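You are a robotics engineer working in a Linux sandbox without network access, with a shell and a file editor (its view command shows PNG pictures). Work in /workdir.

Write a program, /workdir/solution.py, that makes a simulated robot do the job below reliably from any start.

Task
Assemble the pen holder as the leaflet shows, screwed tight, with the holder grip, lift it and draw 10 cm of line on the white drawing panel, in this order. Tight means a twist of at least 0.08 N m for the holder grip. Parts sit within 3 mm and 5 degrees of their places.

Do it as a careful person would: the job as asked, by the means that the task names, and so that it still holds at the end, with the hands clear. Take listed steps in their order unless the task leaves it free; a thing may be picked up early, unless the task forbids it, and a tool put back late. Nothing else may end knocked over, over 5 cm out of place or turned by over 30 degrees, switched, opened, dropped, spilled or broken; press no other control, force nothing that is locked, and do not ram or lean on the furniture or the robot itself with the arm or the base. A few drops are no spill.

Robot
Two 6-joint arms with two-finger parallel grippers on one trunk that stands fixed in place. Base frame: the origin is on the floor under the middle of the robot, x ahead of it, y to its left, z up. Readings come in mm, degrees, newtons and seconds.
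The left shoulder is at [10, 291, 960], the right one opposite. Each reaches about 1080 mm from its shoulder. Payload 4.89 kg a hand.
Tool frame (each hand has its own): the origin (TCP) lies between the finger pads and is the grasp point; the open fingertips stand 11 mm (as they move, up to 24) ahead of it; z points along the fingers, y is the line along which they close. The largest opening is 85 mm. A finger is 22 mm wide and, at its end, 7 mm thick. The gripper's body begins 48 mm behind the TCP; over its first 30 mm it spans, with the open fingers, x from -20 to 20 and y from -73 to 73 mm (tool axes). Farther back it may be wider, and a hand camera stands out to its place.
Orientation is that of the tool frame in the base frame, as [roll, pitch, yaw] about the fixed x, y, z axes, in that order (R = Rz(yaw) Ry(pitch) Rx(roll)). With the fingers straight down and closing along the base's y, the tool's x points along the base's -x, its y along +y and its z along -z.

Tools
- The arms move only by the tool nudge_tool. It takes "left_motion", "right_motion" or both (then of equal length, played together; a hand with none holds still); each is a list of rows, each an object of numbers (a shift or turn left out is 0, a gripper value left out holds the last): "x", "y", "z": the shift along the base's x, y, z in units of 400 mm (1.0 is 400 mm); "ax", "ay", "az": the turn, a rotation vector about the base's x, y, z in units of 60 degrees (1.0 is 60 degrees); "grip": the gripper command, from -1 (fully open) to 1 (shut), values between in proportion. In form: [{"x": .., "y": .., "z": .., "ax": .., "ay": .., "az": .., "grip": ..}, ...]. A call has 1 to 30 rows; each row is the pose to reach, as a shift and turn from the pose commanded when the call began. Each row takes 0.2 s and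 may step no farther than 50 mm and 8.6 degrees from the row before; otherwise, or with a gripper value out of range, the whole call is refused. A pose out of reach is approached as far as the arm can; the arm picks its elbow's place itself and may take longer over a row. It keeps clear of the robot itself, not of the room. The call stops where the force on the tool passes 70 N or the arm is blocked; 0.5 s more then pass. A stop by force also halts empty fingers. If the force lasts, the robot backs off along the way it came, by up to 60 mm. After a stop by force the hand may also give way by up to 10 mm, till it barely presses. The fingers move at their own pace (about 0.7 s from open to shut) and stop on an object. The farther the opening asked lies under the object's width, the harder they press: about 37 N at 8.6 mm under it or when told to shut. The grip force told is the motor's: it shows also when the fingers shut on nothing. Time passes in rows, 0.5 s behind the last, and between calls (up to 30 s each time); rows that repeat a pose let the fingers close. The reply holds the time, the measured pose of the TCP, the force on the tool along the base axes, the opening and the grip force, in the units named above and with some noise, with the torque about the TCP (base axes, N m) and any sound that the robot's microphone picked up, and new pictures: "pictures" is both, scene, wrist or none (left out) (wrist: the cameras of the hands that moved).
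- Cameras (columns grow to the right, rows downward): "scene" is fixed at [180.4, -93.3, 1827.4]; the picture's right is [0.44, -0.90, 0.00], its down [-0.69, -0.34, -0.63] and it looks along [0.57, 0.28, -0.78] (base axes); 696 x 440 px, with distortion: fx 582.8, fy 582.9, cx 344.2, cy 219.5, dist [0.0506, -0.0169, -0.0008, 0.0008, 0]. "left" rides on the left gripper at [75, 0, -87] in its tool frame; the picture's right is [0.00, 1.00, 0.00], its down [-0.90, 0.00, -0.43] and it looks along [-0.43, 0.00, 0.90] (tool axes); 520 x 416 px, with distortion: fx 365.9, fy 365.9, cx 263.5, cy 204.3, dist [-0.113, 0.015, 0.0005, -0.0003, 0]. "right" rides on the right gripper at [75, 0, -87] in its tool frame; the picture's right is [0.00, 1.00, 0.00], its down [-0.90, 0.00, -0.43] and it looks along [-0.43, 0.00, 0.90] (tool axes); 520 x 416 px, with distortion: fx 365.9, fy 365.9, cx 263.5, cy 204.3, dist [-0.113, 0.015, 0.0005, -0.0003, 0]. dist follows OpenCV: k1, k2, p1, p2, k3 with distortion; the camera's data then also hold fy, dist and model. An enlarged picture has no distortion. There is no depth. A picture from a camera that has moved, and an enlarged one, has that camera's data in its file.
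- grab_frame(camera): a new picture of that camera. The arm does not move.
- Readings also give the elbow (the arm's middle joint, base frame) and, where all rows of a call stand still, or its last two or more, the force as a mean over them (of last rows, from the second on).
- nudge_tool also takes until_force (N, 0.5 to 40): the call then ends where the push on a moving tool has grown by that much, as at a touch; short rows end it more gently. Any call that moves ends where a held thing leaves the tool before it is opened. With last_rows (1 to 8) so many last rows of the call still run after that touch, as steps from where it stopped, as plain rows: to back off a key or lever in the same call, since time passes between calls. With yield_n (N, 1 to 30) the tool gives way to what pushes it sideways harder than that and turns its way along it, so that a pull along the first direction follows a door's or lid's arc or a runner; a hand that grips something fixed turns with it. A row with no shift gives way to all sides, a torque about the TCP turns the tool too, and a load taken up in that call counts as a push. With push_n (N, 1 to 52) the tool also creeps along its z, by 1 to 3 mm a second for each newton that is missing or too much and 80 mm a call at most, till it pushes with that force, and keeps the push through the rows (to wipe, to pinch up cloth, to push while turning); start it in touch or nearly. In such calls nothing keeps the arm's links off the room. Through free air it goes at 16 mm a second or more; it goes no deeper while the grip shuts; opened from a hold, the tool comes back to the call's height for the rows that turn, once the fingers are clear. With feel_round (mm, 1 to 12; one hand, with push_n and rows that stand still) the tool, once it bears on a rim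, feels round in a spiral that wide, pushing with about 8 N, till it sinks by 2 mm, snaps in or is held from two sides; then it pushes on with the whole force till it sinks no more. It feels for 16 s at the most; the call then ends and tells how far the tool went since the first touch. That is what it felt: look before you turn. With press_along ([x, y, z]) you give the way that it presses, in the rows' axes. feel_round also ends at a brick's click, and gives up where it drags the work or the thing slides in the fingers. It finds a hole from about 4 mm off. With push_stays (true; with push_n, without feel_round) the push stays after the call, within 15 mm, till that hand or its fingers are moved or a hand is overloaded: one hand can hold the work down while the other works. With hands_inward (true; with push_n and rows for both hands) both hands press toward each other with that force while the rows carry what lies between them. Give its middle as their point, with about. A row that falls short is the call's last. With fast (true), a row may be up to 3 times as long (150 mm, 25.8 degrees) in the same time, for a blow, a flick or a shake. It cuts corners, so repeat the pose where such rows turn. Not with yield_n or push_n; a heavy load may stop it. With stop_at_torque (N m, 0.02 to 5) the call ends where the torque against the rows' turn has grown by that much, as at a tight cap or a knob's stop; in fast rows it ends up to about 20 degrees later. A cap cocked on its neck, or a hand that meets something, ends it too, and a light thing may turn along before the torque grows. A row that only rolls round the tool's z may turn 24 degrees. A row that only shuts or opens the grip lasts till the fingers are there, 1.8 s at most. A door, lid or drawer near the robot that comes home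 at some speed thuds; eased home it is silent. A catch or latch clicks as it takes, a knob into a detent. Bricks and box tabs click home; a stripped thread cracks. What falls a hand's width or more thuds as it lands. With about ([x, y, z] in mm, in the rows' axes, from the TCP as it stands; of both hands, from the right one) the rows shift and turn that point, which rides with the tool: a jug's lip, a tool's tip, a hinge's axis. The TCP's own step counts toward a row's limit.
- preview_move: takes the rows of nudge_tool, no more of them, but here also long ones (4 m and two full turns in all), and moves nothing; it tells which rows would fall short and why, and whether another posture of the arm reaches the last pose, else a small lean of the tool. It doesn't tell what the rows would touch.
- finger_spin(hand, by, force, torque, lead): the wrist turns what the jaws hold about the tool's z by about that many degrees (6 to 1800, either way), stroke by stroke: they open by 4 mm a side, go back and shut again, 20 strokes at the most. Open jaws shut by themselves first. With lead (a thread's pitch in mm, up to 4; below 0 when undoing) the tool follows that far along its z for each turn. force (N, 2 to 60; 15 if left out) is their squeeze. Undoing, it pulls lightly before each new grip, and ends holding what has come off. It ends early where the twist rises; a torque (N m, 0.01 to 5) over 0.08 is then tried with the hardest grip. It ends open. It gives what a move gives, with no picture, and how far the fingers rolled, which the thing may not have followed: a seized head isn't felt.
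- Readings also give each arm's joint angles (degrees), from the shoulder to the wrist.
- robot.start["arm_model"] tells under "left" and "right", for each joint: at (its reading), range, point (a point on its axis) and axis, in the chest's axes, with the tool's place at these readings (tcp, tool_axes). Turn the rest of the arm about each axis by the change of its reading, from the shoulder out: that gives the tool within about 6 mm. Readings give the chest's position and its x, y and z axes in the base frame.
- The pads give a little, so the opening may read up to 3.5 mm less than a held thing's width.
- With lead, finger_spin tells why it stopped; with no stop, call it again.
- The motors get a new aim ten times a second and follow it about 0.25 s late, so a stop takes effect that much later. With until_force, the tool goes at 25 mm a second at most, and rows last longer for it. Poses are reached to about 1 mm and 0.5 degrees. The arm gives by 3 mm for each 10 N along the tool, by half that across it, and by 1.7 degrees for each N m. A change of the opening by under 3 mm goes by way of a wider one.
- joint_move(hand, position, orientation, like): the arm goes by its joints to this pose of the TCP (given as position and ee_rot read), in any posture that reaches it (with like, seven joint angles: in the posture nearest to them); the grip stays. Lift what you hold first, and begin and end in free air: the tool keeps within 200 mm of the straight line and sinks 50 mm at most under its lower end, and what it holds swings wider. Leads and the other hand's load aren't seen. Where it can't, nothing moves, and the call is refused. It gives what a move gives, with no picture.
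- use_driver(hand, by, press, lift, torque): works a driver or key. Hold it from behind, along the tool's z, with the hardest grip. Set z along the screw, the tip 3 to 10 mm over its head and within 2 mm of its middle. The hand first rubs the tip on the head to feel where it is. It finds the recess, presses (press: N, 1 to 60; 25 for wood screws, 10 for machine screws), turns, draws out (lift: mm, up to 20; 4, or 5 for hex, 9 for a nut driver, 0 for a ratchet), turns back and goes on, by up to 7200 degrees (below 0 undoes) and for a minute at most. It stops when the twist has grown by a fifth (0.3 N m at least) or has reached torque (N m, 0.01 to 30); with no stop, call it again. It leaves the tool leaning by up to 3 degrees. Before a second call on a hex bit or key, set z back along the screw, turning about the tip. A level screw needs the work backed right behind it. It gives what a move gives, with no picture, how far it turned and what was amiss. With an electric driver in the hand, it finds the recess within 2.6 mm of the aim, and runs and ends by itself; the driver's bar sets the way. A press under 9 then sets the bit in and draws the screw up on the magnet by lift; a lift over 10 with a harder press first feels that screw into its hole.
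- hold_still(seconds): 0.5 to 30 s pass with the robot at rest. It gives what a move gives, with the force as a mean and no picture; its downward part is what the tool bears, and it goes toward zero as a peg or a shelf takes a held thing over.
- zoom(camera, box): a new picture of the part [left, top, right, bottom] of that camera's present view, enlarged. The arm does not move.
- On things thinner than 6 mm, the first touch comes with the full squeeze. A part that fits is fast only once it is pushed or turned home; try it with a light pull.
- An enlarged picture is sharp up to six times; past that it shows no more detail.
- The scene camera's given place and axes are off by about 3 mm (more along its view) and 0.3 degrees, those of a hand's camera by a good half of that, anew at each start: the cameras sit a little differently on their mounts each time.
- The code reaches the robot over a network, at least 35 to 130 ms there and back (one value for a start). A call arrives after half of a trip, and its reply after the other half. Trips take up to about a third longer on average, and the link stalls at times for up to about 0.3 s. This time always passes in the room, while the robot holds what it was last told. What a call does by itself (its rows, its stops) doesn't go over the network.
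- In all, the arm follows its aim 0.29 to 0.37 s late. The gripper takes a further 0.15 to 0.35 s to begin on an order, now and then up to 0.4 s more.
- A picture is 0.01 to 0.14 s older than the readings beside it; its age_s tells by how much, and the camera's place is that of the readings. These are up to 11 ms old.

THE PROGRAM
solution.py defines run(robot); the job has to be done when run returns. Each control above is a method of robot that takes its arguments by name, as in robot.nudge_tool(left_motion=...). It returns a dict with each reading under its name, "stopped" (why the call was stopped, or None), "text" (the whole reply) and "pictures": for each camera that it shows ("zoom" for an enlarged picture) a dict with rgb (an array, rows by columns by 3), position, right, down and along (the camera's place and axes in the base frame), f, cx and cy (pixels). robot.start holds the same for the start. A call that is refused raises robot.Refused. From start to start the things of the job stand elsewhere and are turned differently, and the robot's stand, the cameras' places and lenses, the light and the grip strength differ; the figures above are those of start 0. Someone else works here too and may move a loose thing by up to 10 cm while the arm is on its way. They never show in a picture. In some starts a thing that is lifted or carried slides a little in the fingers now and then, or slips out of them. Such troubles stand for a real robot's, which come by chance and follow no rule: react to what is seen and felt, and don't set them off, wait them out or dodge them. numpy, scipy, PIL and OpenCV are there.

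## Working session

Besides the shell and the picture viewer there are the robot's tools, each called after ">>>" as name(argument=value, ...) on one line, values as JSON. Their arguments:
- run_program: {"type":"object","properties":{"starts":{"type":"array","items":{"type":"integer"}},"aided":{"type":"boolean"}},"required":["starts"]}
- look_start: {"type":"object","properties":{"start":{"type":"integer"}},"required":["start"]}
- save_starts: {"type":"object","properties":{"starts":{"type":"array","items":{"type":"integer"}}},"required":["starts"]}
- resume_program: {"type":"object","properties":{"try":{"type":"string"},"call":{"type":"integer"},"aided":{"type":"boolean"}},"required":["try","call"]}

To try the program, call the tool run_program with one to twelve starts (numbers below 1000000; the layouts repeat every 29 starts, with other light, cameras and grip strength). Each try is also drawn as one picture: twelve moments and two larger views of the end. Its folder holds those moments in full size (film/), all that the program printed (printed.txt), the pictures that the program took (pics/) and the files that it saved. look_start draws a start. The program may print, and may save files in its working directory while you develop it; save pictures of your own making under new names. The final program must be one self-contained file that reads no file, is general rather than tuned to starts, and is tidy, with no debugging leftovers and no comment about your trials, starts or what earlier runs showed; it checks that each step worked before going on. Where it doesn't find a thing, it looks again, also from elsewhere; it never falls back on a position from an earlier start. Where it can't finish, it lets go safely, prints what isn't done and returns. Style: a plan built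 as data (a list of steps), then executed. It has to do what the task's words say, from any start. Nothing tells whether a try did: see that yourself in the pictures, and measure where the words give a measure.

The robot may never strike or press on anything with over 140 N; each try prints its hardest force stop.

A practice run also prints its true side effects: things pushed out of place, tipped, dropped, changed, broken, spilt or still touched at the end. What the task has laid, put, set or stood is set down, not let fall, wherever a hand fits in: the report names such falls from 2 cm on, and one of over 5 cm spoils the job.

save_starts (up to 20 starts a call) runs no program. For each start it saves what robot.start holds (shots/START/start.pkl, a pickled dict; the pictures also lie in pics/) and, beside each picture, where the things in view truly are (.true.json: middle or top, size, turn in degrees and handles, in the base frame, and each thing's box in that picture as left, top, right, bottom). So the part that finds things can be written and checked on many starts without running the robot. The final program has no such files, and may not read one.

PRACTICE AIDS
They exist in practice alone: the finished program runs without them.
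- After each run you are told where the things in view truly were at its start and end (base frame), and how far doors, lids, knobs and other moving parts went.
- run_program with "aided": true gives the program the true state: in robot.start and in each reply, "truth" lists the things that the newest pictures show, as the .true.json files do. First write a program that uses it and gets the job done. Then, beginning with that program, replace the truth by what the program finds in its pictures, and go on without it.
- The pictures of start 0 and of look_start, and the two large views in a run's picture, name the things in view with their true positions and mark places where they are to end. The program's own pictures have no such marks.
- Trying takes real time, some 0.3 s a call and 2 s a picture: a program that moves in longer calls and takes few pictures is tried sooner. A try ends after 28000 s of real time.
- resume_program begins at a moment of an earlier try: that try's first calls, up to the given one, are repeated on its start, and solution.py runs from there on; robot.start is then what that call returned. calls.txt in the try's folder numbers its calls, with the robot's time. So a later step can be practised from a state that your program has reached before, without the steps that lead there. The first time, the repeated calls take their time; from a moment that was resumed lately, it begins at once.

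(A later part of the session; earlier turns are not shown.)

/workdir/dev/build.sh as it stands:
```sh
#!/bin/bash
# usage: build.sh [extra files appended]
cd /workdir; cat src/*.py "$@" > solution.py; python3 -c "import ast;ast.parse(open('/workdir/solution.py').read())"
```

```bash
cd /workdir && cat src/50_look.py src/55_handle.py
```

```text
# ---------------------------------------------------------------- looking

def survey(cell):
    """Find the barrel and the parts board with both hand cameras, from further places if need be."""
    arms = (cell.left, cell.right)
    for shift in LOOKOUTS:
        for arm in arms:
            lookout = (cell.homes[arm][0] + shift, cell.homes[arm][1])
            if cell.barrel:
                cell.travel(arm, lookout)
            else:
                arm.move(lookout, rest=1, opening=FULL_OPENING)
                arm.calibrate()
        views = [arm.look() for arm in arms]
        barrel = find_barrel(views)
        if barrel.merit > 0.6:
            board = find_board(views, barrel.body.pose[0] + (BOARD_HEIGHT - MOUTH_HEIGHT) * UP, 400)
            if board.merit > 0.65:
                cell.barrel, cell.board = barrel.body, board.body
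                cell.fixtures = cell.fixtures or Body(FIXTURES, barrel.body.pose)
                cell.panel = find_panel(views[0], cell.mouth)
                return
    raise Mishap("the barrel and the parts board are not to be seen")


def follow_stand(cell):
    """Look whether the barrel's stand has been moved, and if so go by its new place."""
    known, shift = cell.barrel, np.zeros(3)
    with contextlib.suppress(Mishap):
        survey(cell)
        shift = (cell.mouth - known.pose[0]) * [1, 1, 0]
    cell.move_barrel(known.shifted(shift) if np.linalg.norm(shift) > 6 else known)


def sight_mouth(cell, views, hiders=()):
    """Fit the barrel anew in two views, and bring the second camera in line with the first."""
    above, beside = views
    both = fit(cell.barrel, views, [2.5, 2.5, 1.5, 0, 0, 0], hiders=hiders)
    if both.edge < 0.55:
        return False
    cell.move_barrel(fit(both.body, [above], [0.7, 0.7, 0, 0, 0, 0], hiders=hiders, blurs=(0.5, 0.25)).body)
    seen = fit(cell.barrel, [beside], [0.7, 0.5, 0, 0, 0, 0], (cell.mouth, beside.camera[1]), hiders, (0.5, 0.25)).body
    beside.camera = (beside.camera[0] + cell.mouth - seen.pose[0], beside.camera[1])
    return True


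def sight_on_barrel(cell, part):
    """The pose of a part that is in or on the barrel, or of the holder in its stand; None if it is not there."""
    above, beside = views = cell.peer_in()
    if part in (REFILL, SPACER) and (sunk := sunk_part(cell.mouth, above)):
        return (cell.seat(part), np.eye(3)) if part in (sunk, REFILL) else None
    if part is WEIGHT and abs(proud_length(part, cell.mouth, beside) - part.length - part.seat) < 2.2:
        return cell.seat(part), np.eye(3)
    hiders = [] if part is HOLDER else [Body(FULL_BARREL, cell.barrel.pose)]
    guesses = [Body(part.pieces, (cell.mouth + (top - part.length) * UP, turn("z", yaw)))
               for top in (6, 17, 27, 37) for yaw in range(0, 90 if part.square else 1, 30)]
    matches = [fit(guess, views, [1.5, 1.5, 3, 2, 2, 12], (cell.mouth, np.eye(3)), hiders) for guess in guesses]
    match = best_of(match for match in matches if match.body.pose[0][2] + part.length > cell.mouth[2] + 2.5)
    witnesses, edge = (views, 0.4) if part.square else ([beside], 0.22)
    return match.body.pose if match.body and borne_out(match.body, witnesses, hiders, edge) else None


def seated(cell, part, pose):
    """Whether a part, if it was seen, sits in its place; the grip may be screwed down further."""
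    if pose is None:
        return False
    excess = pose[0][2] - cell.seat(part)[2]
    if not part.square:
        return abs(excess) < 5
    return angle_between(pose[1][:, 2], UP) < 4 and -2.5 - THREAD_LENGTH * (part is GRIP) < excess < 2.5


def confirm(cell, arm, part, views, floor):
    """The pose of a part, if the views show it on that floor and enlarged pictures from two sides bear this out."""
    others, reach, edge = cell.bodies(but=part), 12 + part.length * 0.6, 0.42 if part is FALLEN else 0.55
    for match in find_part(part, views, floor, others)[:5]:
        if match.merit < 0.5:
            break
        middle = placed(match.body.pose, part.middle)
        close = arm.look(middle, reach)
        if fit_alone(refine(part, match.body.pose, [*views, close], others), close, others).edge < edge:
            continue
        for side, back in OBLIQUES:
            oblique = cell.look_at(arm, middle, reach, side, back)
            body = refine(part, match.body.pose, [*views, close, oblique], others)
            if part is SPACER and overlaps(body, others, 2.5):
                break
            apart = angle_between(close.camera[0] - middle, oblique.camera[0] - middle)
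            if apart > 15 and borne_out(body, [close, oblique], others, edge):
                if part is not GRIP:
                    return body.pose
                if pose := screw_side_up(body.pose, close, others) or screw_side_up(body.pose, oblique, others):
                    return pose
    return None


def note_neighbours(cell, part, views, spot):
    """Bring up to date where the other loose parts stand round a spot."""
    others = [other for other in cell.waiting if other is not part]
    cell.loose = {other: pose for other, pose in cell.loose.items()
                  if other in others and np.abs(pose[0] - spot)[:2].max() > SEARCH_REACH}
    for other in others:
        if other not in cell.loose:
            match = best_of(find_part(other, views, cell.floor(spot, other), cell.bodies()))
            if match.edge > (0.45 if other is SPACER else 0.3) and match.colour > 0.55:
                cell.loose[other] = match.body.pose


def locate(cell, part, attempt):
    """Find a part: first where it was left, then on the board, then all over the table."""
    likely = cell.left_at.get(part.name, cell.board.pose[0])
    spots = cell.mouth + grid([-270, -90, 90], [-360, -180, 0, 180], [0])
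    spots = [likely, likely, cell.board.pose[0], *sorted(spots, key=lambda spot: np.linalg.norm(spot - likely))]
    for number, spot in enumerate(spots):
        spot = np.array([*spot[:2], cell.table + 25])
        arm = cell.left if spot[1] > cell.mouth[1] + (-60 if part is FALLEN else 60) else cell.right
        if np.linalg.norm((cell.other(arm).aim[0] - spot)[:2]) < 230:
            cell.park(cell.other(arm))
        sides = SIDES[(attempt + number) % len(SIDES)]
        views = [cell.look_at(arm, spot, SEARCH_REACH + part.length / 4, side) for side in sides]
        if np.linalg.norm(spot - cell.board.pose[0]) < 110:
            board = find_board(views, cell.board.pose[0], 120)
            cell.board = board.body if board.merit > 0.65 else cell.board
        note_neighbours(cell, part, views, spot)
        if pose := confirm(cell, arm, part, views, cell.floor(spot, part)):
            return pose
    follow_stand(cell)
    raise Mishap(f"the {part.name} is not to be seen")


def sight_hold(arm, views):
    """Fit the held part between the fingers, allowing for its having slid, swivelled or rolled there."""
    part, hand = arm.hold.part, arm.pose
    pose = compose(hand, arm.hold.pose)
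    across = unit(np.cross(hand[1][:, 1], pose[1][:, 2]))
    pivot = (placed(pose, part.handle), np.column_stack([across, hand[1][:, 1], np.cross(across, hand[1][:, 1])]))
    starts = [(np.eye(3), 1.5, 3, 1.5), (np.eye(3), 5, 14, 4)]
    starts += [(turn("y", angle), 3, 5, 2) for angle in (-24, -12, 12, 24) if part.stands]
    starts += [(turn("z", angle), 3, 5, 2) for angle in (-30, 30) if part is FALLEN]
    matches = []
    for rotation, slide, swivel, blur in starts:
        guess = Body(part.pieces, compose(compose(pivot, (0 * UP, rotation)), compose(inverse(pivot), pose)))
        spread = [slide, 0.4, slide, 0.6, swivel, 12 if part is FALLEN else 0.6]
        matches.append(fit(guess, views, spread, pivot, [arm.hand], np.geomspace(blur, 0.25, 5)))
    match = best_of(matches)
    if match.edge < 0.4:
        raise Mishap(f"the {part.name} does not sit in the fingers as it should")
    arm.hold.pose = compose(inverse(hand), match.body.pose)


def sight_panel(cell):
    """Find the drawing panel from above, and give that view."""
    arm = cell.left
    for shift in LOOKOUTS:
        if cell.panel:
            view = cell.look_at(arm, cell.panel.pose[0], 150, distance=360)
            panel = fit(cell.panel, [view], [4, 4, 0, 0, 0, 1.5], blurs=(4, 2, 0.8))
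            if panel.edge > 0.5:
                cell.panel = panel.body
                return view
        cell.travel(arm, (cell.homes[arm][0] + shift, cell.homes[arm][1]))
        cell.panel = find_panel(arm.look(), cell.mouth)
    raise Mishap("the drawing panel is not to be seen")


def line_is_drawn(cell):
    length = drawn_length(cell.lane, cell.look_at(cell.left, cell.lane.mean(0), 85))
    print(f"The line measures {length} mm.")
    return length > LINE_NEEDED


# ---------------------------------------------------------------- handling

def pick_up(cell, grasp, pose):
    """Look once more at a part that lies at a pose, grasp it and lift it."""
    arm, hold, part = grasp.arm, grasp.hold, grasp.hold.part
    cell.travel(arm, raised(grasp.pick, HOVER))
    handle = placed(pose, part.handle)
    view = arm.look(handle, 20 + part.length / 4)
    seen = fit(Body(part.pieces, pose), [view], [1.5, 1.5, 0, 0, 0, 2], (handle, np.eye(3)), cell.bodies(but=part))
    cell.left_at[part.name] = handle
    if seen.edge < (0.27 if part is FALLEN else 0.38):
        raise Mishap(f"the {part.name} is no longer where it was seen")
    pick = compose(seen.body.pose, compose(inverse(pose), grasp.pick))
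    arm.grip(grasp.opening)
    if not (arm.move(raised(pick, 30), step=20) and arm.settle(raised(pick, 30), within=0.7)):
        raise Mishap(f"the way to the {part.name} is blocked")
    if not arm.move(raised(arm.aim, pick[0][2] - arm.pose[0][2]), step=5, rest=1, until_force=6):
        if arm.pose[0][2] > pick[0][2] + 2.5:
            raise Mishap(f"the fingers met something beside the {part.name}")
        arm.move(raised(arm.aim, 1.0))
    arm.grip(0)
    if not hold.fits(arm.opening) or arm.opening > grasp.opening - JAW_ROOM + 2.5:
        raise Mishap(f"the fingers did not get hold of the {part.name}")
    slip = (pick[0] - arm.pose[0]) @ arm.pose[1]
    arm.hold = replace(hold, pose=(hold.pose[0] + slip * [1, 0, 1], hold.pose[1]))
    if not arm.move(raised(arm.aim, 50), step=15):
        raise Mishap(f"the {part.name} does not come free")


def let_go(arm):
    """Open the fingers just far enough to pass the part, draw them up, and open them wide."""
    room = 40.0 if arm.hold and arm.hold.part is FALLEN else JAW_ROOM
    arm.hold = None
    arm.grip(min(arm.opening + room, FULL_OPENING))
    arm.move(raised(arm.aim, 50), step=20)
    arm.grip(FULL_OPENING)


def set_down(cell, arm):
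    """Lay the held part on the free front of the table."""
    cell.park(cell.other(arm))
    hand = cell.best_rest(arm, arm.hold)[1]
    cell.travel(arm, raised(hand, 30))
    arm.move(raised(hand, -1), step=4, rest=1, until_force=4)
    cell.left_at[arm.hold.part.name] = placed(arm.load, arm.hold.part.middle)
    let_go(arm)


def take(cell, arm, part, goals, attempt, pose=None):
    """Pick up a part so that it can be stood on the goal points, laying it down better first if need be.

    Gives the heading at which to bring it there."""
    for _ in range(4):
        pose = pose or locate(cell, part, attempt)
        grasp = cell.plan_grasp(arm, part, pose, goals)
        if grasp.cost > 70:
            cell.park(cell.other(arm))
            grasp = cell.plan_grasp(arm, part, pose, goals)
        if grasp.cost > 90 and part is not HOLDER:
            cell.park(arm)
            passing = [cell.plan_grasp(hand, part, pose) for hand in (arm, cell.other(arm))]
            grasp = min(grasp, *passing, key=lambda plan: plan.cost)
        if grasp.arm is None:
            raise Mishap(f"no hand can get at the {part.name}")
        pick_up(cell, grasp, pose)
        if grasp.heading is not None:
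            return grasp.heading
        set_down(cell, grasp.arm)
        pose = None
    raise Mishap(f"the {part.name} does not come to lie well")


def line_up(cell, heading):
    """Hold the part upright by the mouth, and measure both in the same pictures. Gives the heading to go on with."""
    arm, part = cell.right, cell.right.hold.part
    for _ in range(4):
        if cell.margin(arm, arm.hold.hand_for(cell.mouth, heading)) < 0:
            heading = cell.best_heading(arm, arm.hold, [cell.mouth, cell.mouth + 40 * UP])[1]
        short = cell.mouth + turn("z", heading) @ arm.hold.stand_off()
        goal = arm.hold.hand_for(short, heading)
        if np.linalg.norm(goal[0] - arm.aim[0]) > 60:
            cell.attend(arm, goal, heading - 90)
        else:
            cell.watch_mouth(cell.left, heading - 90)
            arm.move(goal, step=15, rest=1)
        between, reach = (short + cell.mouth) / 2, 22 + np.linalg.norm(short - cell.mouth) / 2
        views = [arm.look(between + min(part.length, 60) / 2 * UP, reach), cell.left.look(between + 6 * UP, reach)]
        if not sight_mouth(cell, views, [*cell.mounted(), arm.hand, Body(part.pieces, arm.load)]):
            survey(cell)
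            continue
        sight_hold(arm, views)
        foot, attitude = arm.load
        if angle_between(attitude[:, 2], UP) < 4 and np.linalg.norm(foot - short) < 6:
            return heading
    raise Mishap(f"the {part.name} cannot be lined up with the barrel")


def lower_in(cell, heading):
    """Lower the held part into the mouth; where it meets the rim, try again a little aside."""
    arm, part = cell.right, cell.right.hold.part

    def reached():
        return cell.mouth[2] - arm.load[0][2]

    for attempt in range(12):
        afresh = attempt % 3 == 0
        if afresh:
            heading = line_up(cell, heading)
        depth = 2 - part.seat if part is GRIP else min(arm.hold.free_length() - 0.5, -part.seat)
        enough = 2.6 if part is GRIP else min(max(depth - 2, 1.5), 40)
        if depth < 2:
            raise Mishap(f"too little of the {part.name} stands out of the fingers")
        aside = 0.8 * turn("z", 144 * attempt)[:, 0] * (not afresh)
        arm.settle(arm.hold.hand_for(cell.mouth + aside + (8 if part is GRIP else 3) * UP, heading))
        arm.move(raised(arm.aim, reached() - depth), step=4, rest=1, until_force=5)
        if part is GRIP and reached() < 4:
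            arm.follow([arm.aim] * 5, push_n=9, press_along=[0, 0, -1])
        if reached() > enough:
            return
        arm.move(raised(arm.aim, reached() + 10), step=10)
    raise Mishap(f"the {part.name} does not go onto the barrel")


def plan_strokes(cell, arm):
    """The least tilt at which an arm can turn the grip by over a quarter, and its lowest and highest heading."""
    direct, hub = arm.heading_to(cell.mouth), cell.mouth + 25 * UP
    for tilt in (0, 12, 20, 28, 36):
        def clear(heading):
            return all(cell.margin(arm, (hub + height * UP, lean(heading, tilt, False))) > 3 for height in (0, 45))

        low, high = (list(itertools.takewhile(clear, direct + sign * np.arange(0, 145, 5))) for sign in (-1, 1))
        if low and high[-1] - low[-1] >= 100:
            return tilt, low[-1], high[-1]
    raise Failed("no arm can turn the grip")


def tighten(arm, wrench, heading, low, rest):
    """Turn on in small steps till the grip is tight. Gives the heading reached, and whether it is."""
    for heading in np.arange(heading, max(heading - 24, low - 4), -1.5):
        arm.move(wrench(heading), rest=2)
        if (twist := arm.torque[2] - rest) > TIGHT:
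            print(f"The grip holds a twist of {twist:.2f} N m.")
            return heading, True
    return heading, False


def turn_grip(cell, pose):
    """Turn the grip clockwise, stroke by stroke, till it is tight. True if it has become so."""
    arm = cell.left
    cell.watch_mouth(cell.right, cell.right.heading_to(cell.mouth) + 10)
    tilt, low, high = plan_strokes(cell, arm)
    yaw, foot, turned, tight = bearing(pose[1][:, 0]), pose[0][2], 0.0, False
    start = high - (high - yaw) % 90

    def wrench(heading, sinking=True):
        height = max(foot - sinking * (start - heading) / 360 * THREAD_PITCH, cell.seat(GRIP)[2] - THREAD_LENGTH)
        above = 9 + fingertip(GRIP.width) * np.cos(np.radians(tilt))
        return np.array([*cell.mouth[:2], height + above]), lean(heading, tilt, False)

    cell.travel(arm, raised(wrench(start), 45))
    arm.grip(GRIP.width * 2.1)
    arm.move(wrench(start), step=5, until_force=6)
    while not tight and turned < 6 * 360:
        arm.settle(wrench(start), within=0.7)
        arm.grip(GRIP.width - 3)
        if not -2 < arm.opening - GRIP.width < 3:
            raise Mishap("the fingers did not get hold of the grip")
        rest, headings = arm.torque[2], np.linspace(start, low, int((start - low) / 5) + 2)
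        yaw = low
        if not arm.follow([wrench(heading) for heading in headings[1:]], stop_at_torque=0.1):
            yaw = min(np.arange(start, low, -0.5), key=lambda heading: np.abs(wrench(heading)[1] - arm.aim[1]).sum())
            yaw, tight = tighten(arm, wrench, yaw, low, rest)
        arm.grip(GRIP.width * 2.1)
        turned, foot = turned + start - yaw, foot - (start - yaw) / 360 * THREAD_PITCH
        start = high - (high - yaw) % 90
        if not tight:
            headings = np.linspace(yaw, start, int(abs(start - yaw) / 8) + 2)
            arm.follow([wrench(heading, sinking=False) for heading in headings[1:]])
    let_go(arm)
    return tight


def stand_holder(cell):
    """Put the held holder into its stand; if held by its grip, with its square collar turned as it sat there."""
    arm, seat = cell.left, cell.seat(HOLDER)
    near_enough = 3.0 if arm.hold.part is HOLDER else 12.0

    def hand_for(height, twist):
        askew = bearing(cell.holder[1][:, 0]) - bearing(compose(arm.hold.hand_for(seat, 0), arm.hold.pose)[1][:, 0])
        headings = askew + twist + np.arange(0, 360, 90) if arm.hold.part is HOLDER else None
        heading = cell.best_heading(arm, arm.hold, [seat, seat + 70 * UP], headings)[1]
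        return arm.hold.hand_for(seat + height * UP, heading)

    def short():
        return arm.load[0][2] - seat[2]

    for tries_left, twist in reversed(list(enumerate((1.5, -1, 4, 1.5)))):
        cell.attend(arm, hand_for(72, twist), cell.right.heading_to(cell.mouth) + 10)
        sight_hold(arm, [arm.look(seat + 150 * UP, 55), cell.right.look(seat + 130 * UP, 85)])
        arm.move(hand_for(72, twist))
        arm.settle(hand_for(58, twist))
        arm.move(raised(arm.aim, -59), step=4, rest=1, until_force=7)
        if near_enough < short() < 45:
            arm.follow([arm.aim] * 3, push_n=8, feel_round=2.5, press_along=[0, 0, -1])
        if short() < (near_enough if tries_left else 30):
            return let_go(arm)
    raise Mishap("the holder does not go back into its stand")


def find_holder(cell, attempt):
    """The pose of the holder in its stand. If it has fallen, it is stood there first."""
    for _ in range(3):
        if pose := sight_on_barrel(cell, HOLDER):
            return pose
        cell.park_both()
        take(cell, cell.left, FALLEN, [cell.seat(HOLDER), cell.seat(HOLDER) + 70 * UP], attempt)
        stand_holder(cell)
    raise Mishap("the holder does not stay in its stand")


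def take_holder(cell, pose, points, attempt):
    """Lift the holder from its stand by its grip, for standing it on the points. Gives the heading for that."""
    cell.watch_mouth(cell.right, cell.right.heading_to(cell.mouth) + 10)
    return take(cell, cell.left, HOLDER, [*points, cell.seat(HOLDER), cell.seat(HOLDER) + 70 * UP], attempt, pose)
```

```bash
cd /workdir && dev/build.sh && awk 'length>120' solution.py | wc -l; grep -c "dev only" solution.py; grep -n "open(\|pickle\|truth\|import " solution.py; python3 -c "import ast;ast.parse(open('solution.py').read())" && python3 -m pyflakes solution.py 2>&1 | head; cp solution.py /tmp/final_v2.py; cp solution.py dev/final_v2.py; md5sum solution.py
```

```text
0
0
5:import contextlib
6:import itertools
7:from dataclasses import dataclass, replace
9:import cv2
10:import numpy as np
11:from scipy.spatial.transform import Rotation
python3.13: No module named pyflakes
a25e26c9a7a814ddfb0589d97d55f5cd  solution.py
```

>>> run_program(starts=[200,201,202,203,204,205,206,207,208,209,210,211], aided=false)

```text
start 200: the program ran to its end; ended at 478 s after 234 calls; force stops 0; side effects: none; picture: runs/038_start200/film.png
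truly, at the start (base frame, mm): felt refill middle [776.0, 3.0, 955.0], turned -90.0 degrees; spacer middle [776.0, -61.0, 910.0], turned -90.0 degrees; brass weight middle [743.0, 14.0, 914.0], turned -31.0 degrees; holder grip middle [695.0, -47.0, 914.0], turned -120.0 degrees; white drawing panel middle [848.0, 368.0, 884.0], turned -90.0 degrees
truly, at the end (base frame, mm): felt refill middle [790.0, 130.0, 951.0], turned -78.0 degrees; spacer middle [790.0, 130.0, 1009.0], turned -60.0 degrees; brass weight middle [790.0, 130.0, 1029.0], turned -16.0 degrees; holder grip middle [790.0, 130.0, 1039.0], turned -43.0 degrees; white drawing panel middle [848.0, 368.0, 884.0], turned -90.0 degrees
truly, parts that move: wavy front clamp lever turns from 0 (shut) to 90 (open) degrees: -0 at the start, -0 to -0 on the way, -0 at the end; main switch turns from 0 (shut) to 90 (open) degrees: 90 at the start, 90 to 90 on the way, 90 at the end; wavy rear clamp lever turns from 0 (shut) to 90 (open) degrees: -0 at the start, -0 to -0 on the way, -0 at the end; wand switch slides from 0 (shut) to 8 (open) mm: 0 at the start, 0 to 0 on the way, 0 at the end; light knob turns from 0 (shut) to 90 (open) degrees: 90 at the start, 90 to 90 on the way, 90 at the end; emergency stop slides from 0 (shut) to 8 (open) mm: 0 at the start, 0 to 0 on the way, 0 at the end; spiral front clamp lever turns from 0 (shut) to 90 (open) degrees: -0 at the start, -0 to -0 on the way, -0 at the end
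The grip holds a twist of 0.23 N m.
The line measures 124 mm.
All done.

start 201: the program ran to its end; ended at 499 s after 221 calls; force stops 0; side effects: none; picture: runs/038_start201/film.png
truly, at the start (base frame, mm): felt refill middle [759.0, -16.0, 955.0], turned -76.0 degrees; spacer middle [774.0, -78.0, 910.0], turned -76.0 degrees; brass weight middle [697.0, -59.0, 908.0], turned 13.0 degrees; holder grip middle [712.0, -94.0, 914.0], turned -76.0 degrees; white drawing panel middle [798.0, 368.0, 884.0], turned -90.0 degrees; ruler middle [672.0, -278.0, 882.0], turned -88.0 degrees; pen cap middle [730.0, -173.0, 893.0], turned -70.0 degrees; circle stencil middle [742.0, -305.0, 881.0], turned -78.0 degrees
truly, at the end (base frame, mm): felt refill middle [740.0, 130.0, 951.0], turned -79.0 degrees; spacer middle [740.0, 129.0, 1009.0], turned 39.0 degrees; brass weight middle [740.0, 130.0, 1029.0], turned -98.0 degrees; holder grip middle [740.0, 130.0, 1039.0], turned 49.0 degrees; white drawing panel middle [798.0, 368.0, 884.0], turned -90.0 degrees
truly, parts that move: wavy front clamp lever turns from 0 (shut) to 90 (open) degrees: -0 at the start, -0 to -0 on the way, -0 at the end; main switch turns from 0 (shut) to 90 (open) degrees: 90 at the start, 90 to 90 on the way, 90 at the end; wavy rear clamp lever turns from 0 (shut) to 90 (open) degrees: -0 at the start, -0 to -0 on the way, -0 at the end; wand switch slides from 0 (shut) to 8 (open) mm: 0 at the start, 0 to 0 on the way, 0 at the end; light knob turns from 0 (shut) to 90 (open) degrees: 90 at the start, 90 to 90 on the way, 90 at the end; spiral front clamp lever turns from 0 (shut) to 90 (open) degrees: -0 at the start, -0 to -0 on the way, -0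 at the end
The grip holds a twist of 0.40 N m.
The line measures 125 mm.
All done.

start 202: the program ran to its end; ended at 440 s after 221 calls; force stops 0; side effects: none; picture: runs/038_start202/film.png
truly, at the start (base frame, mm): felt refill middle [657.0, -160.0, 955.0], turned -110.0 degrees; spacer middle [635.0, -220.0, 910.0], turned -110.0 degrees; brass weight middle [618.0, -167.0, 914.0], turned -51.0 degrees; holder grip middle [575.0, -198.0, 914.0], turned -110.0 degrees; white drawing panel middle [748.0, 218.0, 884.0], turned -90.0 degrees; holder barrel middle [690.0, -20.0, 975.0], turned -90.0 degrees; ruler middle [622.0, -428.0, 882.0], turned -88.0 degrees; pen cap middle [680.0, -323.0, 893.0], turned -70.0 degrees; pen holder parts board middle [616.0, -179.0, 912.0], turned -110.0 degrees; assembly stand middle [690.0, -20.0, 917.0], turned -90.0 degrees; circle stencil middle [692.0, -455.0, 881.0], turned -78.0 degrees
truly, at the end (base frame, mm): holder grip middle [690.0, -20.0, 1039.0], turned -138.0 degrees; white drawing panel middle [748.0, 218.0, 884.0], turned -90.0 degrees; wavy contour stand middle [669.0, 446.0, 1019.0], turned -135.0 degrees; wavy front clamp lever middle [640.0, 415.0, 894.0], turned to -0.0 degrees (shut 0.0, open 90.0); pen holder parts board middle [616.0, -179.0, 912.0], turned -110.0 degrees
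truly, parts that move: wavy front clamp lever turns from 0 (shut) to 90 (open) degrees: -0 at the start, -0 to -0 on the way, -0 at the end; wavy rear clamp lever turns from 0 (shut) to 90 (open) degrees: -0 at the start, -0 to -0 on the way, -0 at the end; wand switch slides from 0 (shut) to 8 (open) mm: 0 at the start, 0 to 0 on the way, 0 at the end; spiral front clamp lever turns from 0 (shut) to 90 (open) degrees: -0 at the start, -0 to -0 on the way, -0 at the end
The grip holds a twist of 0.39 N m.
The line measures 124 mm.
All done.

start 203: the program ran to its end; ended at 496 s after 234 calls; force stops 0; side effects: none; picture: runs/038_start203/film.png
truly, at the start (base frame, mm): felt refill middle [784.0, 6.0, 955.0], turned -89.0 degrees; spacer middle [727.0, -12.0, 910.0], turned 21.0 degrees; brass weight middle [700.0, -20.0, 914.0], turned -95.0 degrees; holder grip middle [721.0, -59.0, 914.0], turned -89.0 degrees; white drawing panel middle [848.0, 418.0, 884.0], turned -90.0 degrees; holder barrel middle [790.0, 180.0, 975.0], turned -90.0 degrees
truly, at the end (base frame, mm): spacer middle [789.0, 180.0, 1009.0], turned 58.0 degrees; brass weight middle [789.0, 180.0, 1029.0], turned 28.0 degrees; holder grip middle [790.0, 180.0, 1039.0], turned -41.0 degrees; white drawing panel middle [848.0, 418.0, 884.0], turned -90.0 degrees
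truly, parts that move: wavy front clamp lever turns from 0 (shut) to 90 (open) degrees: -0 at the start, -0 to -0 on the way, -0 at the end; main switch turns from 0 (shut) to 90 (open) degrees: 90 at the start, 90 to 90 on the way, 90 at the end; wand switch slides from 0 (shut) to 8 (open) mm: 0 at the start, 0 to 0 on the way, 0 at the end; light knob turns from 0 (shut) to 90 (open) degrees: 90 at the start, 90 to 90 on the way, 90 at the end; emergency stop slides from 0 (shut) to 8 (open) mm: 0 at the start, 0 to 0 on the way, 0 at the end; wavy rear clamp lever turns from 0 (shut) to 90 (open) degrees: -0 at the start, -0 to -0 on the way, -0 at the end; spiral front clamp lever turns from 0 (shut) to 90 (open) degrees: -0 at the start, -0 to -0 on the way, -0 at the end; spiral rear clamp lever turns from 0 (shut) to 90 (open) degrees: -0 at the start, -0 to -0 on the way, -0 at the end
The grip holds a twist of 0.21 N m.
The line measures 125 mm.
All done.

start 204: the program ran to its end; ended at 554 s after 288 calls; force stops 0; side effects: none; picture: runs/038_start204/film.png
truly, at the start (base frame, mm): felt refill middle [868.0, -164.0, 955.0], turned -90.0 degrees; spacer middle [868.0, -228.0, 910.0], turned -90.0 degrees; brass weight middle [787.0, -146.0, 914.0], turned 144.0 degrees; holder grip middle [804.0, -228.0, 914.0], turned -90.0 degrees; white drawing panel middle [848.0, 218.0, 884.0], turned -90.0 degrees; ruler middle [722.0, -428.0, 882.0], turned -88.0 degrees
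truly, at the end (base frame, mm): felt refill middle [790.0, -20.0, 951.0], turned -79.0 degrees; brass weight middle [790.0, -20.0, 1029.0], turned 165.0 degrees; holder grip middle [790.0, -20.0, 1039.0], turned 38.0 degrees; white drawing panel middle [848.0, 218.0, 884.0], turned -90.0 degrees
truly, parts that move: wavy front clamp lever turns from 0 (shut) to 90 (open) degrees: -0 at the start, -0 to -0 on the way, -0 at the end; wavy rear clamp lever turns from 0 (shut) to 90 (open) degrees: -0 at the start, -0 to -0 on the way, -0 at the end; spiral front clamp lever turns from 0 (shut) to 90 (open) degrees: -0 at the start, -0 to -0 on the way, -0 at the end; wand switch slides from 0 (shut) to 8 (open) mm: 0 at the start, 0 to 0 on the way, 0 at the end; light knob turns from 0 (shut) to 90 (open) degrees: 90 at the start, 90 to 90 on the way, 90 at the end; main switch turns from 0 (shut) to 90 (open) degrees: 90 at the start, 90 to 90 on the way, 90 at the end; spiral rear clamp lever turns from 0 (shut) to 90 (open) degrees: -0 at the start, -0 to -0 on the way, -0 at the end
The grip holds a twist of 0.22 N m.
The line measures 126 mm.
All done.

start 205: the program ran to its end; ended at 505 s after 256 calls; force stops 0; side effects: none; picture: runs/038_start205/film.png
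truly, at the start (base frame, mm): felt refill middle [745.0, -142.0, 955.0], turned -100.0 degrees; spacer middle [734.0, -205.0, 910.0], turned -100.0 degrees; brass weight middle [666.0, -160.0, 914.0], turned 173.0 degrees; holder grip middle [671.0, -194.0, 914.0], turned -100.0 degrees; white drawing panel middle [798.0, 267.0, 884.0], turned -90.0 degrees; ruler middle [672.0, -378.0, 882.0], turned -88.0 degrees; pen cap middle [730.0, -273.0, 893.0], turned -70.0 degrees; pen holder parts board middle [708.0, -168.0, 912.0], turned -100.0 degrees
truly, at the end (base frame, mm): holder grip middle [740.0, 30.0, 1039.0], turned 48.0 degrees; white drawing panel middle [798.0, 267.0, 884.0], turned -90.0 degrees
truly, parts that move: wavy front clamp lever turns from 0 (shut) to 90 (open) degrees: -0 at the start, -0 to -0 on the way, -0 at the end; wavy rear clamp lever turns from 0 (shut) to 90 (open) degrees: -0 at the start, -0 to -0 on the way, -0 at the end; main switch turns from 0 (shut) to 90 (open) degrees: 90 at the start, 90 to 90 on the way, 90 at the end; wand switch slides from 0 (shut) to 8 (open) mm: 0 at the start, 0 to 0 on the way, 0 at the end; light knob turns from 0 (shut) to 90 (open) degrees: 90 at the start, 90 to 90 on the way, 90 at the end; emergency stop slides from 0 (shut) to 8 (open) mm: 0 at the start, 0 to 0 on the way, 0 at the end; spiral front clamp lever turns from 0 (shut) to 90 (open) degrees: -0 at the start, -0 to -0 on the way, -0 at the end
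The grip holds a twist of 0.21 N m.
The line measures 123 mm.
All done.

start 206: the program ran to its end; ended at 493 s after 256 calls; force stops 0; side effects: none; picture: runs/038_start206/film.png
truly, at the start (base frame, mm): felt refill middle [874.0, -100.0, 955.0], turned -128.0 degrees; spacer middle [834.0, -150.0, 910.0], turned -128.0 degrees; brass weight middle [819.0, -24.0, 914.0], turned 0.0 degrees; holder grip middle [758.0, -108.0, 914.0], turned -103.0 degrees; white drawing panel middle [898.0, 317.0, 884.0], turned -90.0 degrees
truly, at the end (base frame, mm): felt refill middle [840.0, 80.0, 951.0], turned -101.0 degrees; spacer middle [840.0, 80.0, 1009.0], turned -98.0 degrees; brass weight middle [840.0, 80.0, 1029.0], turned 15.0 degrees; holder grip middle [840.0, 80.0, 1039.0], turned -44.0 degrees; white drawing panel middle [898.0, 317.0, 884.0], turned -90.0 degrees
truly, parts that move: wavy front clamp lever turns from 0 (shut) to 90 (open) degrees: -0 at the start, -0 to -0 on the way, -0 at the end; wavy rear clamp lever turns from 0 (shut) to 90 (open) degrees: -0 at the start, -0 to -0 on the way, -0 at the end; main switch turns from 0 (shut) to 90 (open) degrees: 90 at the start, 90 to 90 on the way, 90 at the end; wand switch slides from 0 (shut) to 8 (open) mm: 0 at the start, 0 to 0 on the way, 0 at the end; reset button slides from 0 (shut) to 4 (open) mm: -0 at the start, -0 to -0 on the way, -0 at the end; light knob turns from 0 (shut) to 90 (open) degrees: 90 at the start, 90 to 90 on the way, 90 at the end; emergency stop slides from 0 (shut) to 8 (open) mm: 0 at the start, 0 to 0 on the way, 0 at the end; spiral front clamp lever turns from 0 (shut) to 90 (open) degrees: -0 at the start, -0 to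 -0 on the way, -0 at the end
The grip holds a twist of 0.21 N m.
The line measures 124 mm.
All done.

start 207: the program ran to its end; ended at 525 s after 284 calls; force stops 0; side effects: none; picture: runs/038_start207/film.png
truly, at the start (base frame, mm): felt refill middle [807.0, -165.0, 955.0], turned -113.0 degrees; spacer middle [782.0, -224.0, 910.0], turned -113.0 degrees; brass weight middle [751.0, -170.0, 914.0], turned 169.0 degrees; holder grip middle [723.0, -200.0, 914.0], turned -113.0 degrees; white drawing panel middle [798.0, 218.0, 884.0], turned -90.0 degrees; ruler middle [672.0, -428.0, 882.0], turned -88.0 degrees; pen cap middle [730.0, -323.0, 893.0], turned -70.0 degrees
truly, at the end (base frame, mm): felt refill middle [740.0, -20.0, 951.0], turned -120.0 degrees; holder grip middle [740.0, -20.0, 1039.0], turned -140.0 degrees; white drawing panel middle [798.0, 218.0, 884.0], turned -90.0 degrees
truly, parts that move: wavy front clamp lever turns from 0 (shut) to 90 (open) degrees: -0 at the start, -0 to -0 on the way, -0 at the end; wavy rear clamp lever turns from 0 (shut) to 90 (open) degrees: -0 at the start, -0 to -0 on the way, -0 at the end; spiral front clamp lever turns from 0 (shut) to 90 (open) degrees: -0 at the start, -0 to -0 on the way, -0 at the end; wand switch slides from 0 (shut) to 8 (open) mm: 0 at the start, 0 to 0 on the way, 0 at the end; light knob turns from 0 (shut) to 90 (open) degrees: 90 at the start, 90 to 90 on the way, 90 at the end; main switch turns from 0 (shut) to 90 (open) degrees: 90 at the start, 90 to 90 on the way, 90 at the end; spiral rear clamp lever turns from 0 (shut) to 90 (open) degrees: -0 at the start, -0 to -0 on the way, -0 at the end
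The grip holds a twist of 0.26 N m.
The line measures 125 mm.
All done.

start 208: the program ran to its end; ended at 530 s after 262 calls; force stops 0; side effects: none; picture: runs/038_start208/film.png
truly, at the start (base frame, mm): felt refill middle [893.0, -133.0, 955.0], turned -97.0 degrees; spacer middle [886.0, -197.0, 910.0], turned -97.0 degrees; brass weight middle [895.0, -159.0, 914.0], turned -95.0 degrees; holder grip middle [822.0, -189.0, 914.0], turned -97.0 degrees; white drawing panel middle [848.0, 268.0, 884.0], turned -90.0 degrees
truly, at the end (base frame, mm): felt refill middle [790.0, 30.0, 951.0], turned -79.0 degrees; spacer middle [790.0, 30.0, 1009.0], turned -55.0 degrees; brass weight middle [790.0, 30.0, 1029.0], turned -90.0 degrees; holder grip middle [790.0, 30.0, 1039.0], turned -48.0 degrees; white drawing panel middle [848.0, 268.0, 884.0], turned -90.0 degrees
truly, parts that move: wavy front clamp lever turns from 0 (shut) to 90 (open) degrees: -0 at the start, -0 to -0 on the way, -0 at the end; wavy rear clamp lever turns from 0 (shut) to 90 (open) degrees: -0 at the start, -0 to -0 on the way, -0 at the end; spiral front clamp lever turns from 0 (shut) to 90 (open) degrees: -0 at the start, -0 to -0 on the way, -0 at the end; wand switch slides from 0 (shut) to 8 (open) mm: 0 at the start, 0 to 0 on the way, 0 at the end; main switch turns from 0 (shut) to 90 (open) degrees: 90 at the start, 90 to 90 on the way, 90 at the end; light knob turns from 0 (shut) to 90 (open) degrees: 90 at the start, 90 to 90 on the way, 90 at the end
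The grip holds a twist of 0.25 N m.
The line measures 125 mm.
All done.

start 209: the program ran to its end; ended at 466 s after 233 calls; force stops 0; side effects: none; picture: runs/038_start209/film.png
truly, at the start (base frame, mm): felt refill middle [649.0, -83.0, 955.0], turned -87.0 degrees; spacer middle [652.0, -146.0, 910.0], turned -87.0 degrees; brass weight middle [646.0, -110.0, 914.0], turned -56.0 degrees; holder grip middle [588.0, -150.0, 914.0], turned -87.0 degrees; white drawing panel middle [748.0, 267.0, 884.0], turned -90.0 degrees
truly, at the end (base frame, mm): holder grip middle [690.0, 30.0, 1039.0], turned -134.0 degrees; white drawing panel middle [748.0, 267.0, 884.0], turned -90.0 degrees
truly, parts that move: wavy front clamp lever turns from 0 (shut) to 90 (open) degrees: -0 at the start, -0 to -0 on the way, -0 at the end; main switch turns from 0 (shut) to 90 (open) degrees: 90 at the start, 90 to 90 on the way, 90 at the end; wavy rear clamp lever turns from 0 (shut) to 90 (open) degrees: -0 at the start, -0 to -0 on the way, -0 at the end; light knob turns from 0 (shut) to 90 (open) degrees: 90 at the start, 90 to 90 on the way, 90 at the end; wand switch slides from 0 (shut) to 8 (open) mm: 0 at the start, 0 to 0 on the way, 0 at the end; emergency stop slides from 0 (shut) to 8 (open) mm: 0 at the start, 0 to 0 on the way, 0 at the end; spiral front clamp lever turns from 0 (shut) to 90 (open) degrees: -0 at the start, -0 to -0 on the way, -0 at the end
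The grip holds a twist of 0.40 N m.
The line measures 124 mm.
All done.

start 210: the program ran to its end; ended at 487 s after 232 calls; force stops 0; side effects: none; picture: runs/038_start210/film.png
truly, at the start (base frame, mm): felt refill middle [800.0, -59.0, 955.0], turned -103.0 degrees; spacer middle [786.0, -121.0, 910.0], turned -103.0 degrees; brass weight middle [738.0, -44.0, 914.0], turned -103.0 degrees; holder grip middle [724.0, -107.0, 914.0], turned -103.0 degrees; white drawing panel middle [748.0, 317.0, 884.0], turned -90.0 degrees; pen cap middle [680.0, -223.0, 893.0], turned -70.0 degrees; ruler middle [622.0, -328.0, 882.0], turned -88.0 degrees; circle stencil middle [692.0, -355.0, 881.0], turned -78.0 degrees; holder barrel middle [690.0, 80.0, 975.0], turned -90.0 degrees; pen holder parts board middle [762.0, -83.0, 912.0], turned -103.0 degrees; wand switch middle [768.0, -377.0, 903.0], slid to 0.0 (shut 0.0, open 8.0); loop wand middle [768.0, -344.0, 890.0], turned 90.0 degrees
truly, at the end (base frame, mm): felt refill middle [690.0, 80.0, 951.0], turned -80.0 degrees; brass weight middle [690.0, 80.0, 1029.0], turned -105.0 degrees; holder grip middle [690.0, 80.0, 1039.0], turned -35.0 degrees; white drawing panel middle [748.0, 317.0, 884.0], turned -90.0 degrees; ruler middle [622.0, -328.0, 882.0], turned -88.0 degrees
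truly, parts that move: wand switch slides from 0 (shut) to 8 (open) mm: 0 at the start, 0 to 0 on the way, 0 at the end; wavy front clamp lever turns from 0 (shut) to 90 (open) degrees: -0 at the start, -0 to -0 on the way, -0 at the end; spiral front clamp lever turns from 0 (shut) to 90 (open) degrees: -0 at the start, -0 to -0 on the way, -0 at the end; wavy rear clamp lever turns from 0 (shut) to 90 (open) degrees: -0 at the start, -0 to -0 on the way, -0 at the end
The grip holds a twist of 0.21 N m.
The line measures 124 mm.
All done.

start 211: the program ran to its end; ended at 446 s after 226 calls; force stops 0; side effects: none; picture: runs/038_start211/film.png
truly, at the start (base frame, mm): felt refill middle [745.0, -79.0, 955.0], turned -103.0 degrees; spacer middle [730.0, -142.0, 910.0], turned -103.0 degrees; brass weight middle [720.0, -107.0, 914.0], turned -89.0 degrees; holder grip middle [668.0, -127.0, 914.0], turned -103.0 degrees; white drawing panel middle [848.0, 317.0, 884.0], turned -90.0 degrees; ruler middle [722.0, -328.0, 882.0], turned -88.0 degrees; pen cap middle [780.0, -223.0, 893.0], turned -70.0 degrees; pen holder parts board middle [706.0, -103.0, 912.0], turned -103.0 degrees; circle stencil middle [792.0, -355.0, 881.0], turned -78.0 degrees; emergency stop middle [390.0, -370.0, 785.0], slid to 0.0 (shut 0.0, open 8.0)
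truly, at the end (base frame, mm): felt refill middle [790.0, 80.0, 951.0], turned -101.0 degrees; holder grip middle [790.0, 80.0, 1039.0], turned -135.0 degrees; white drawing panel middle [848.0, 317.0, 884.0], turned -90.0 degrees
truly, parts that move: emergency stop slides from 0 (shut) to 8 (open) mm: 0 at the start, 0 to 0 on the way, 0 at the end; wavy front clamp lever turns from 0 (shut) to 90 (open) degrees: -0 at the start, -0 to -0 on the way, -0 at the end; wavy rear clamp lever turns from 0 (shut) to 90 (open) degrees: -0 at the start, -0 to -0 on the way, -0 at the end; main switch turns from 0 (shut) to 90 (open) degrees: 90 at the start, 90 to 90 on the way, 90 at the end; light knob turns from 0 (shut) to 90 (open) degrees: 90 at the start, 90 to 90 on the way, 90 at the end; wand switch slides from 0 (shut) to 8 (open) mm: 0 at the start, 0 to 0 on the way, 0 at the end; spiral front clamp lever turns from 0 (shut) to 90 (open) degrees: -0 at the start, -0 to -0 on the way, -0 at the end
The grip holds a twist of 0.27 N m.
The line measures 124 mm.
All done.
```

```bash
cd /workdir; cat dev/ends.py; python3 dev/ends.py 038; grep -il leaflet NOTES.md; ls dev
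```

```text
import sys,glob,cv2,numpy as np
rows=[]
for d in sorted(glob.glob(f'/workdir/runs/{sys.argv[1]}_start*'),key=lambda d:int(d.split('start')[1])):
    P=sorted(glob.glob(d+'/pics/*.png'),key=lambda p:int(p.split('/')[-1].split('_')[0]))
    ims=[cv2.resize(cv2.imread(p),(w,256),interpolation=cv2.INTER_AREA) for p,w in ((P[-3],320),(P[-1],320))]
    im=np.hstack(ims); cv2.putText(im,d.split('start')[1],(5,22),0,0.8,(0,0,255),2); rows.append(im)
if len(rows)%2: rows.append(0*rows[0])
cv2.imwrite('/tmp/ends.png',np.vstack([np.hstack(rows[i:i+2]) for i in range(0,len(rows),2)]))
NOTES.md
am.py
arm2.py
base.py
build.sh
cam.py
collect.py
data.py
debug.py
ed.py
ends.py
exp_common.py
final_v2.py
hook.sh
kin.py
layouts.py
lib.py
m.png
montage.py
pre.py
shift.py
stress.py
sum.py
t.py
t_bore.py
t_bore2.py
t_find.py
t_finger.py
t_glare.py
t_hold.py
t_model.py
t_pair.py
t_panel.py
t_parts.py
t_peer.py
t_plan.py
t_reg.py
t_seat.py
t_top.py
```

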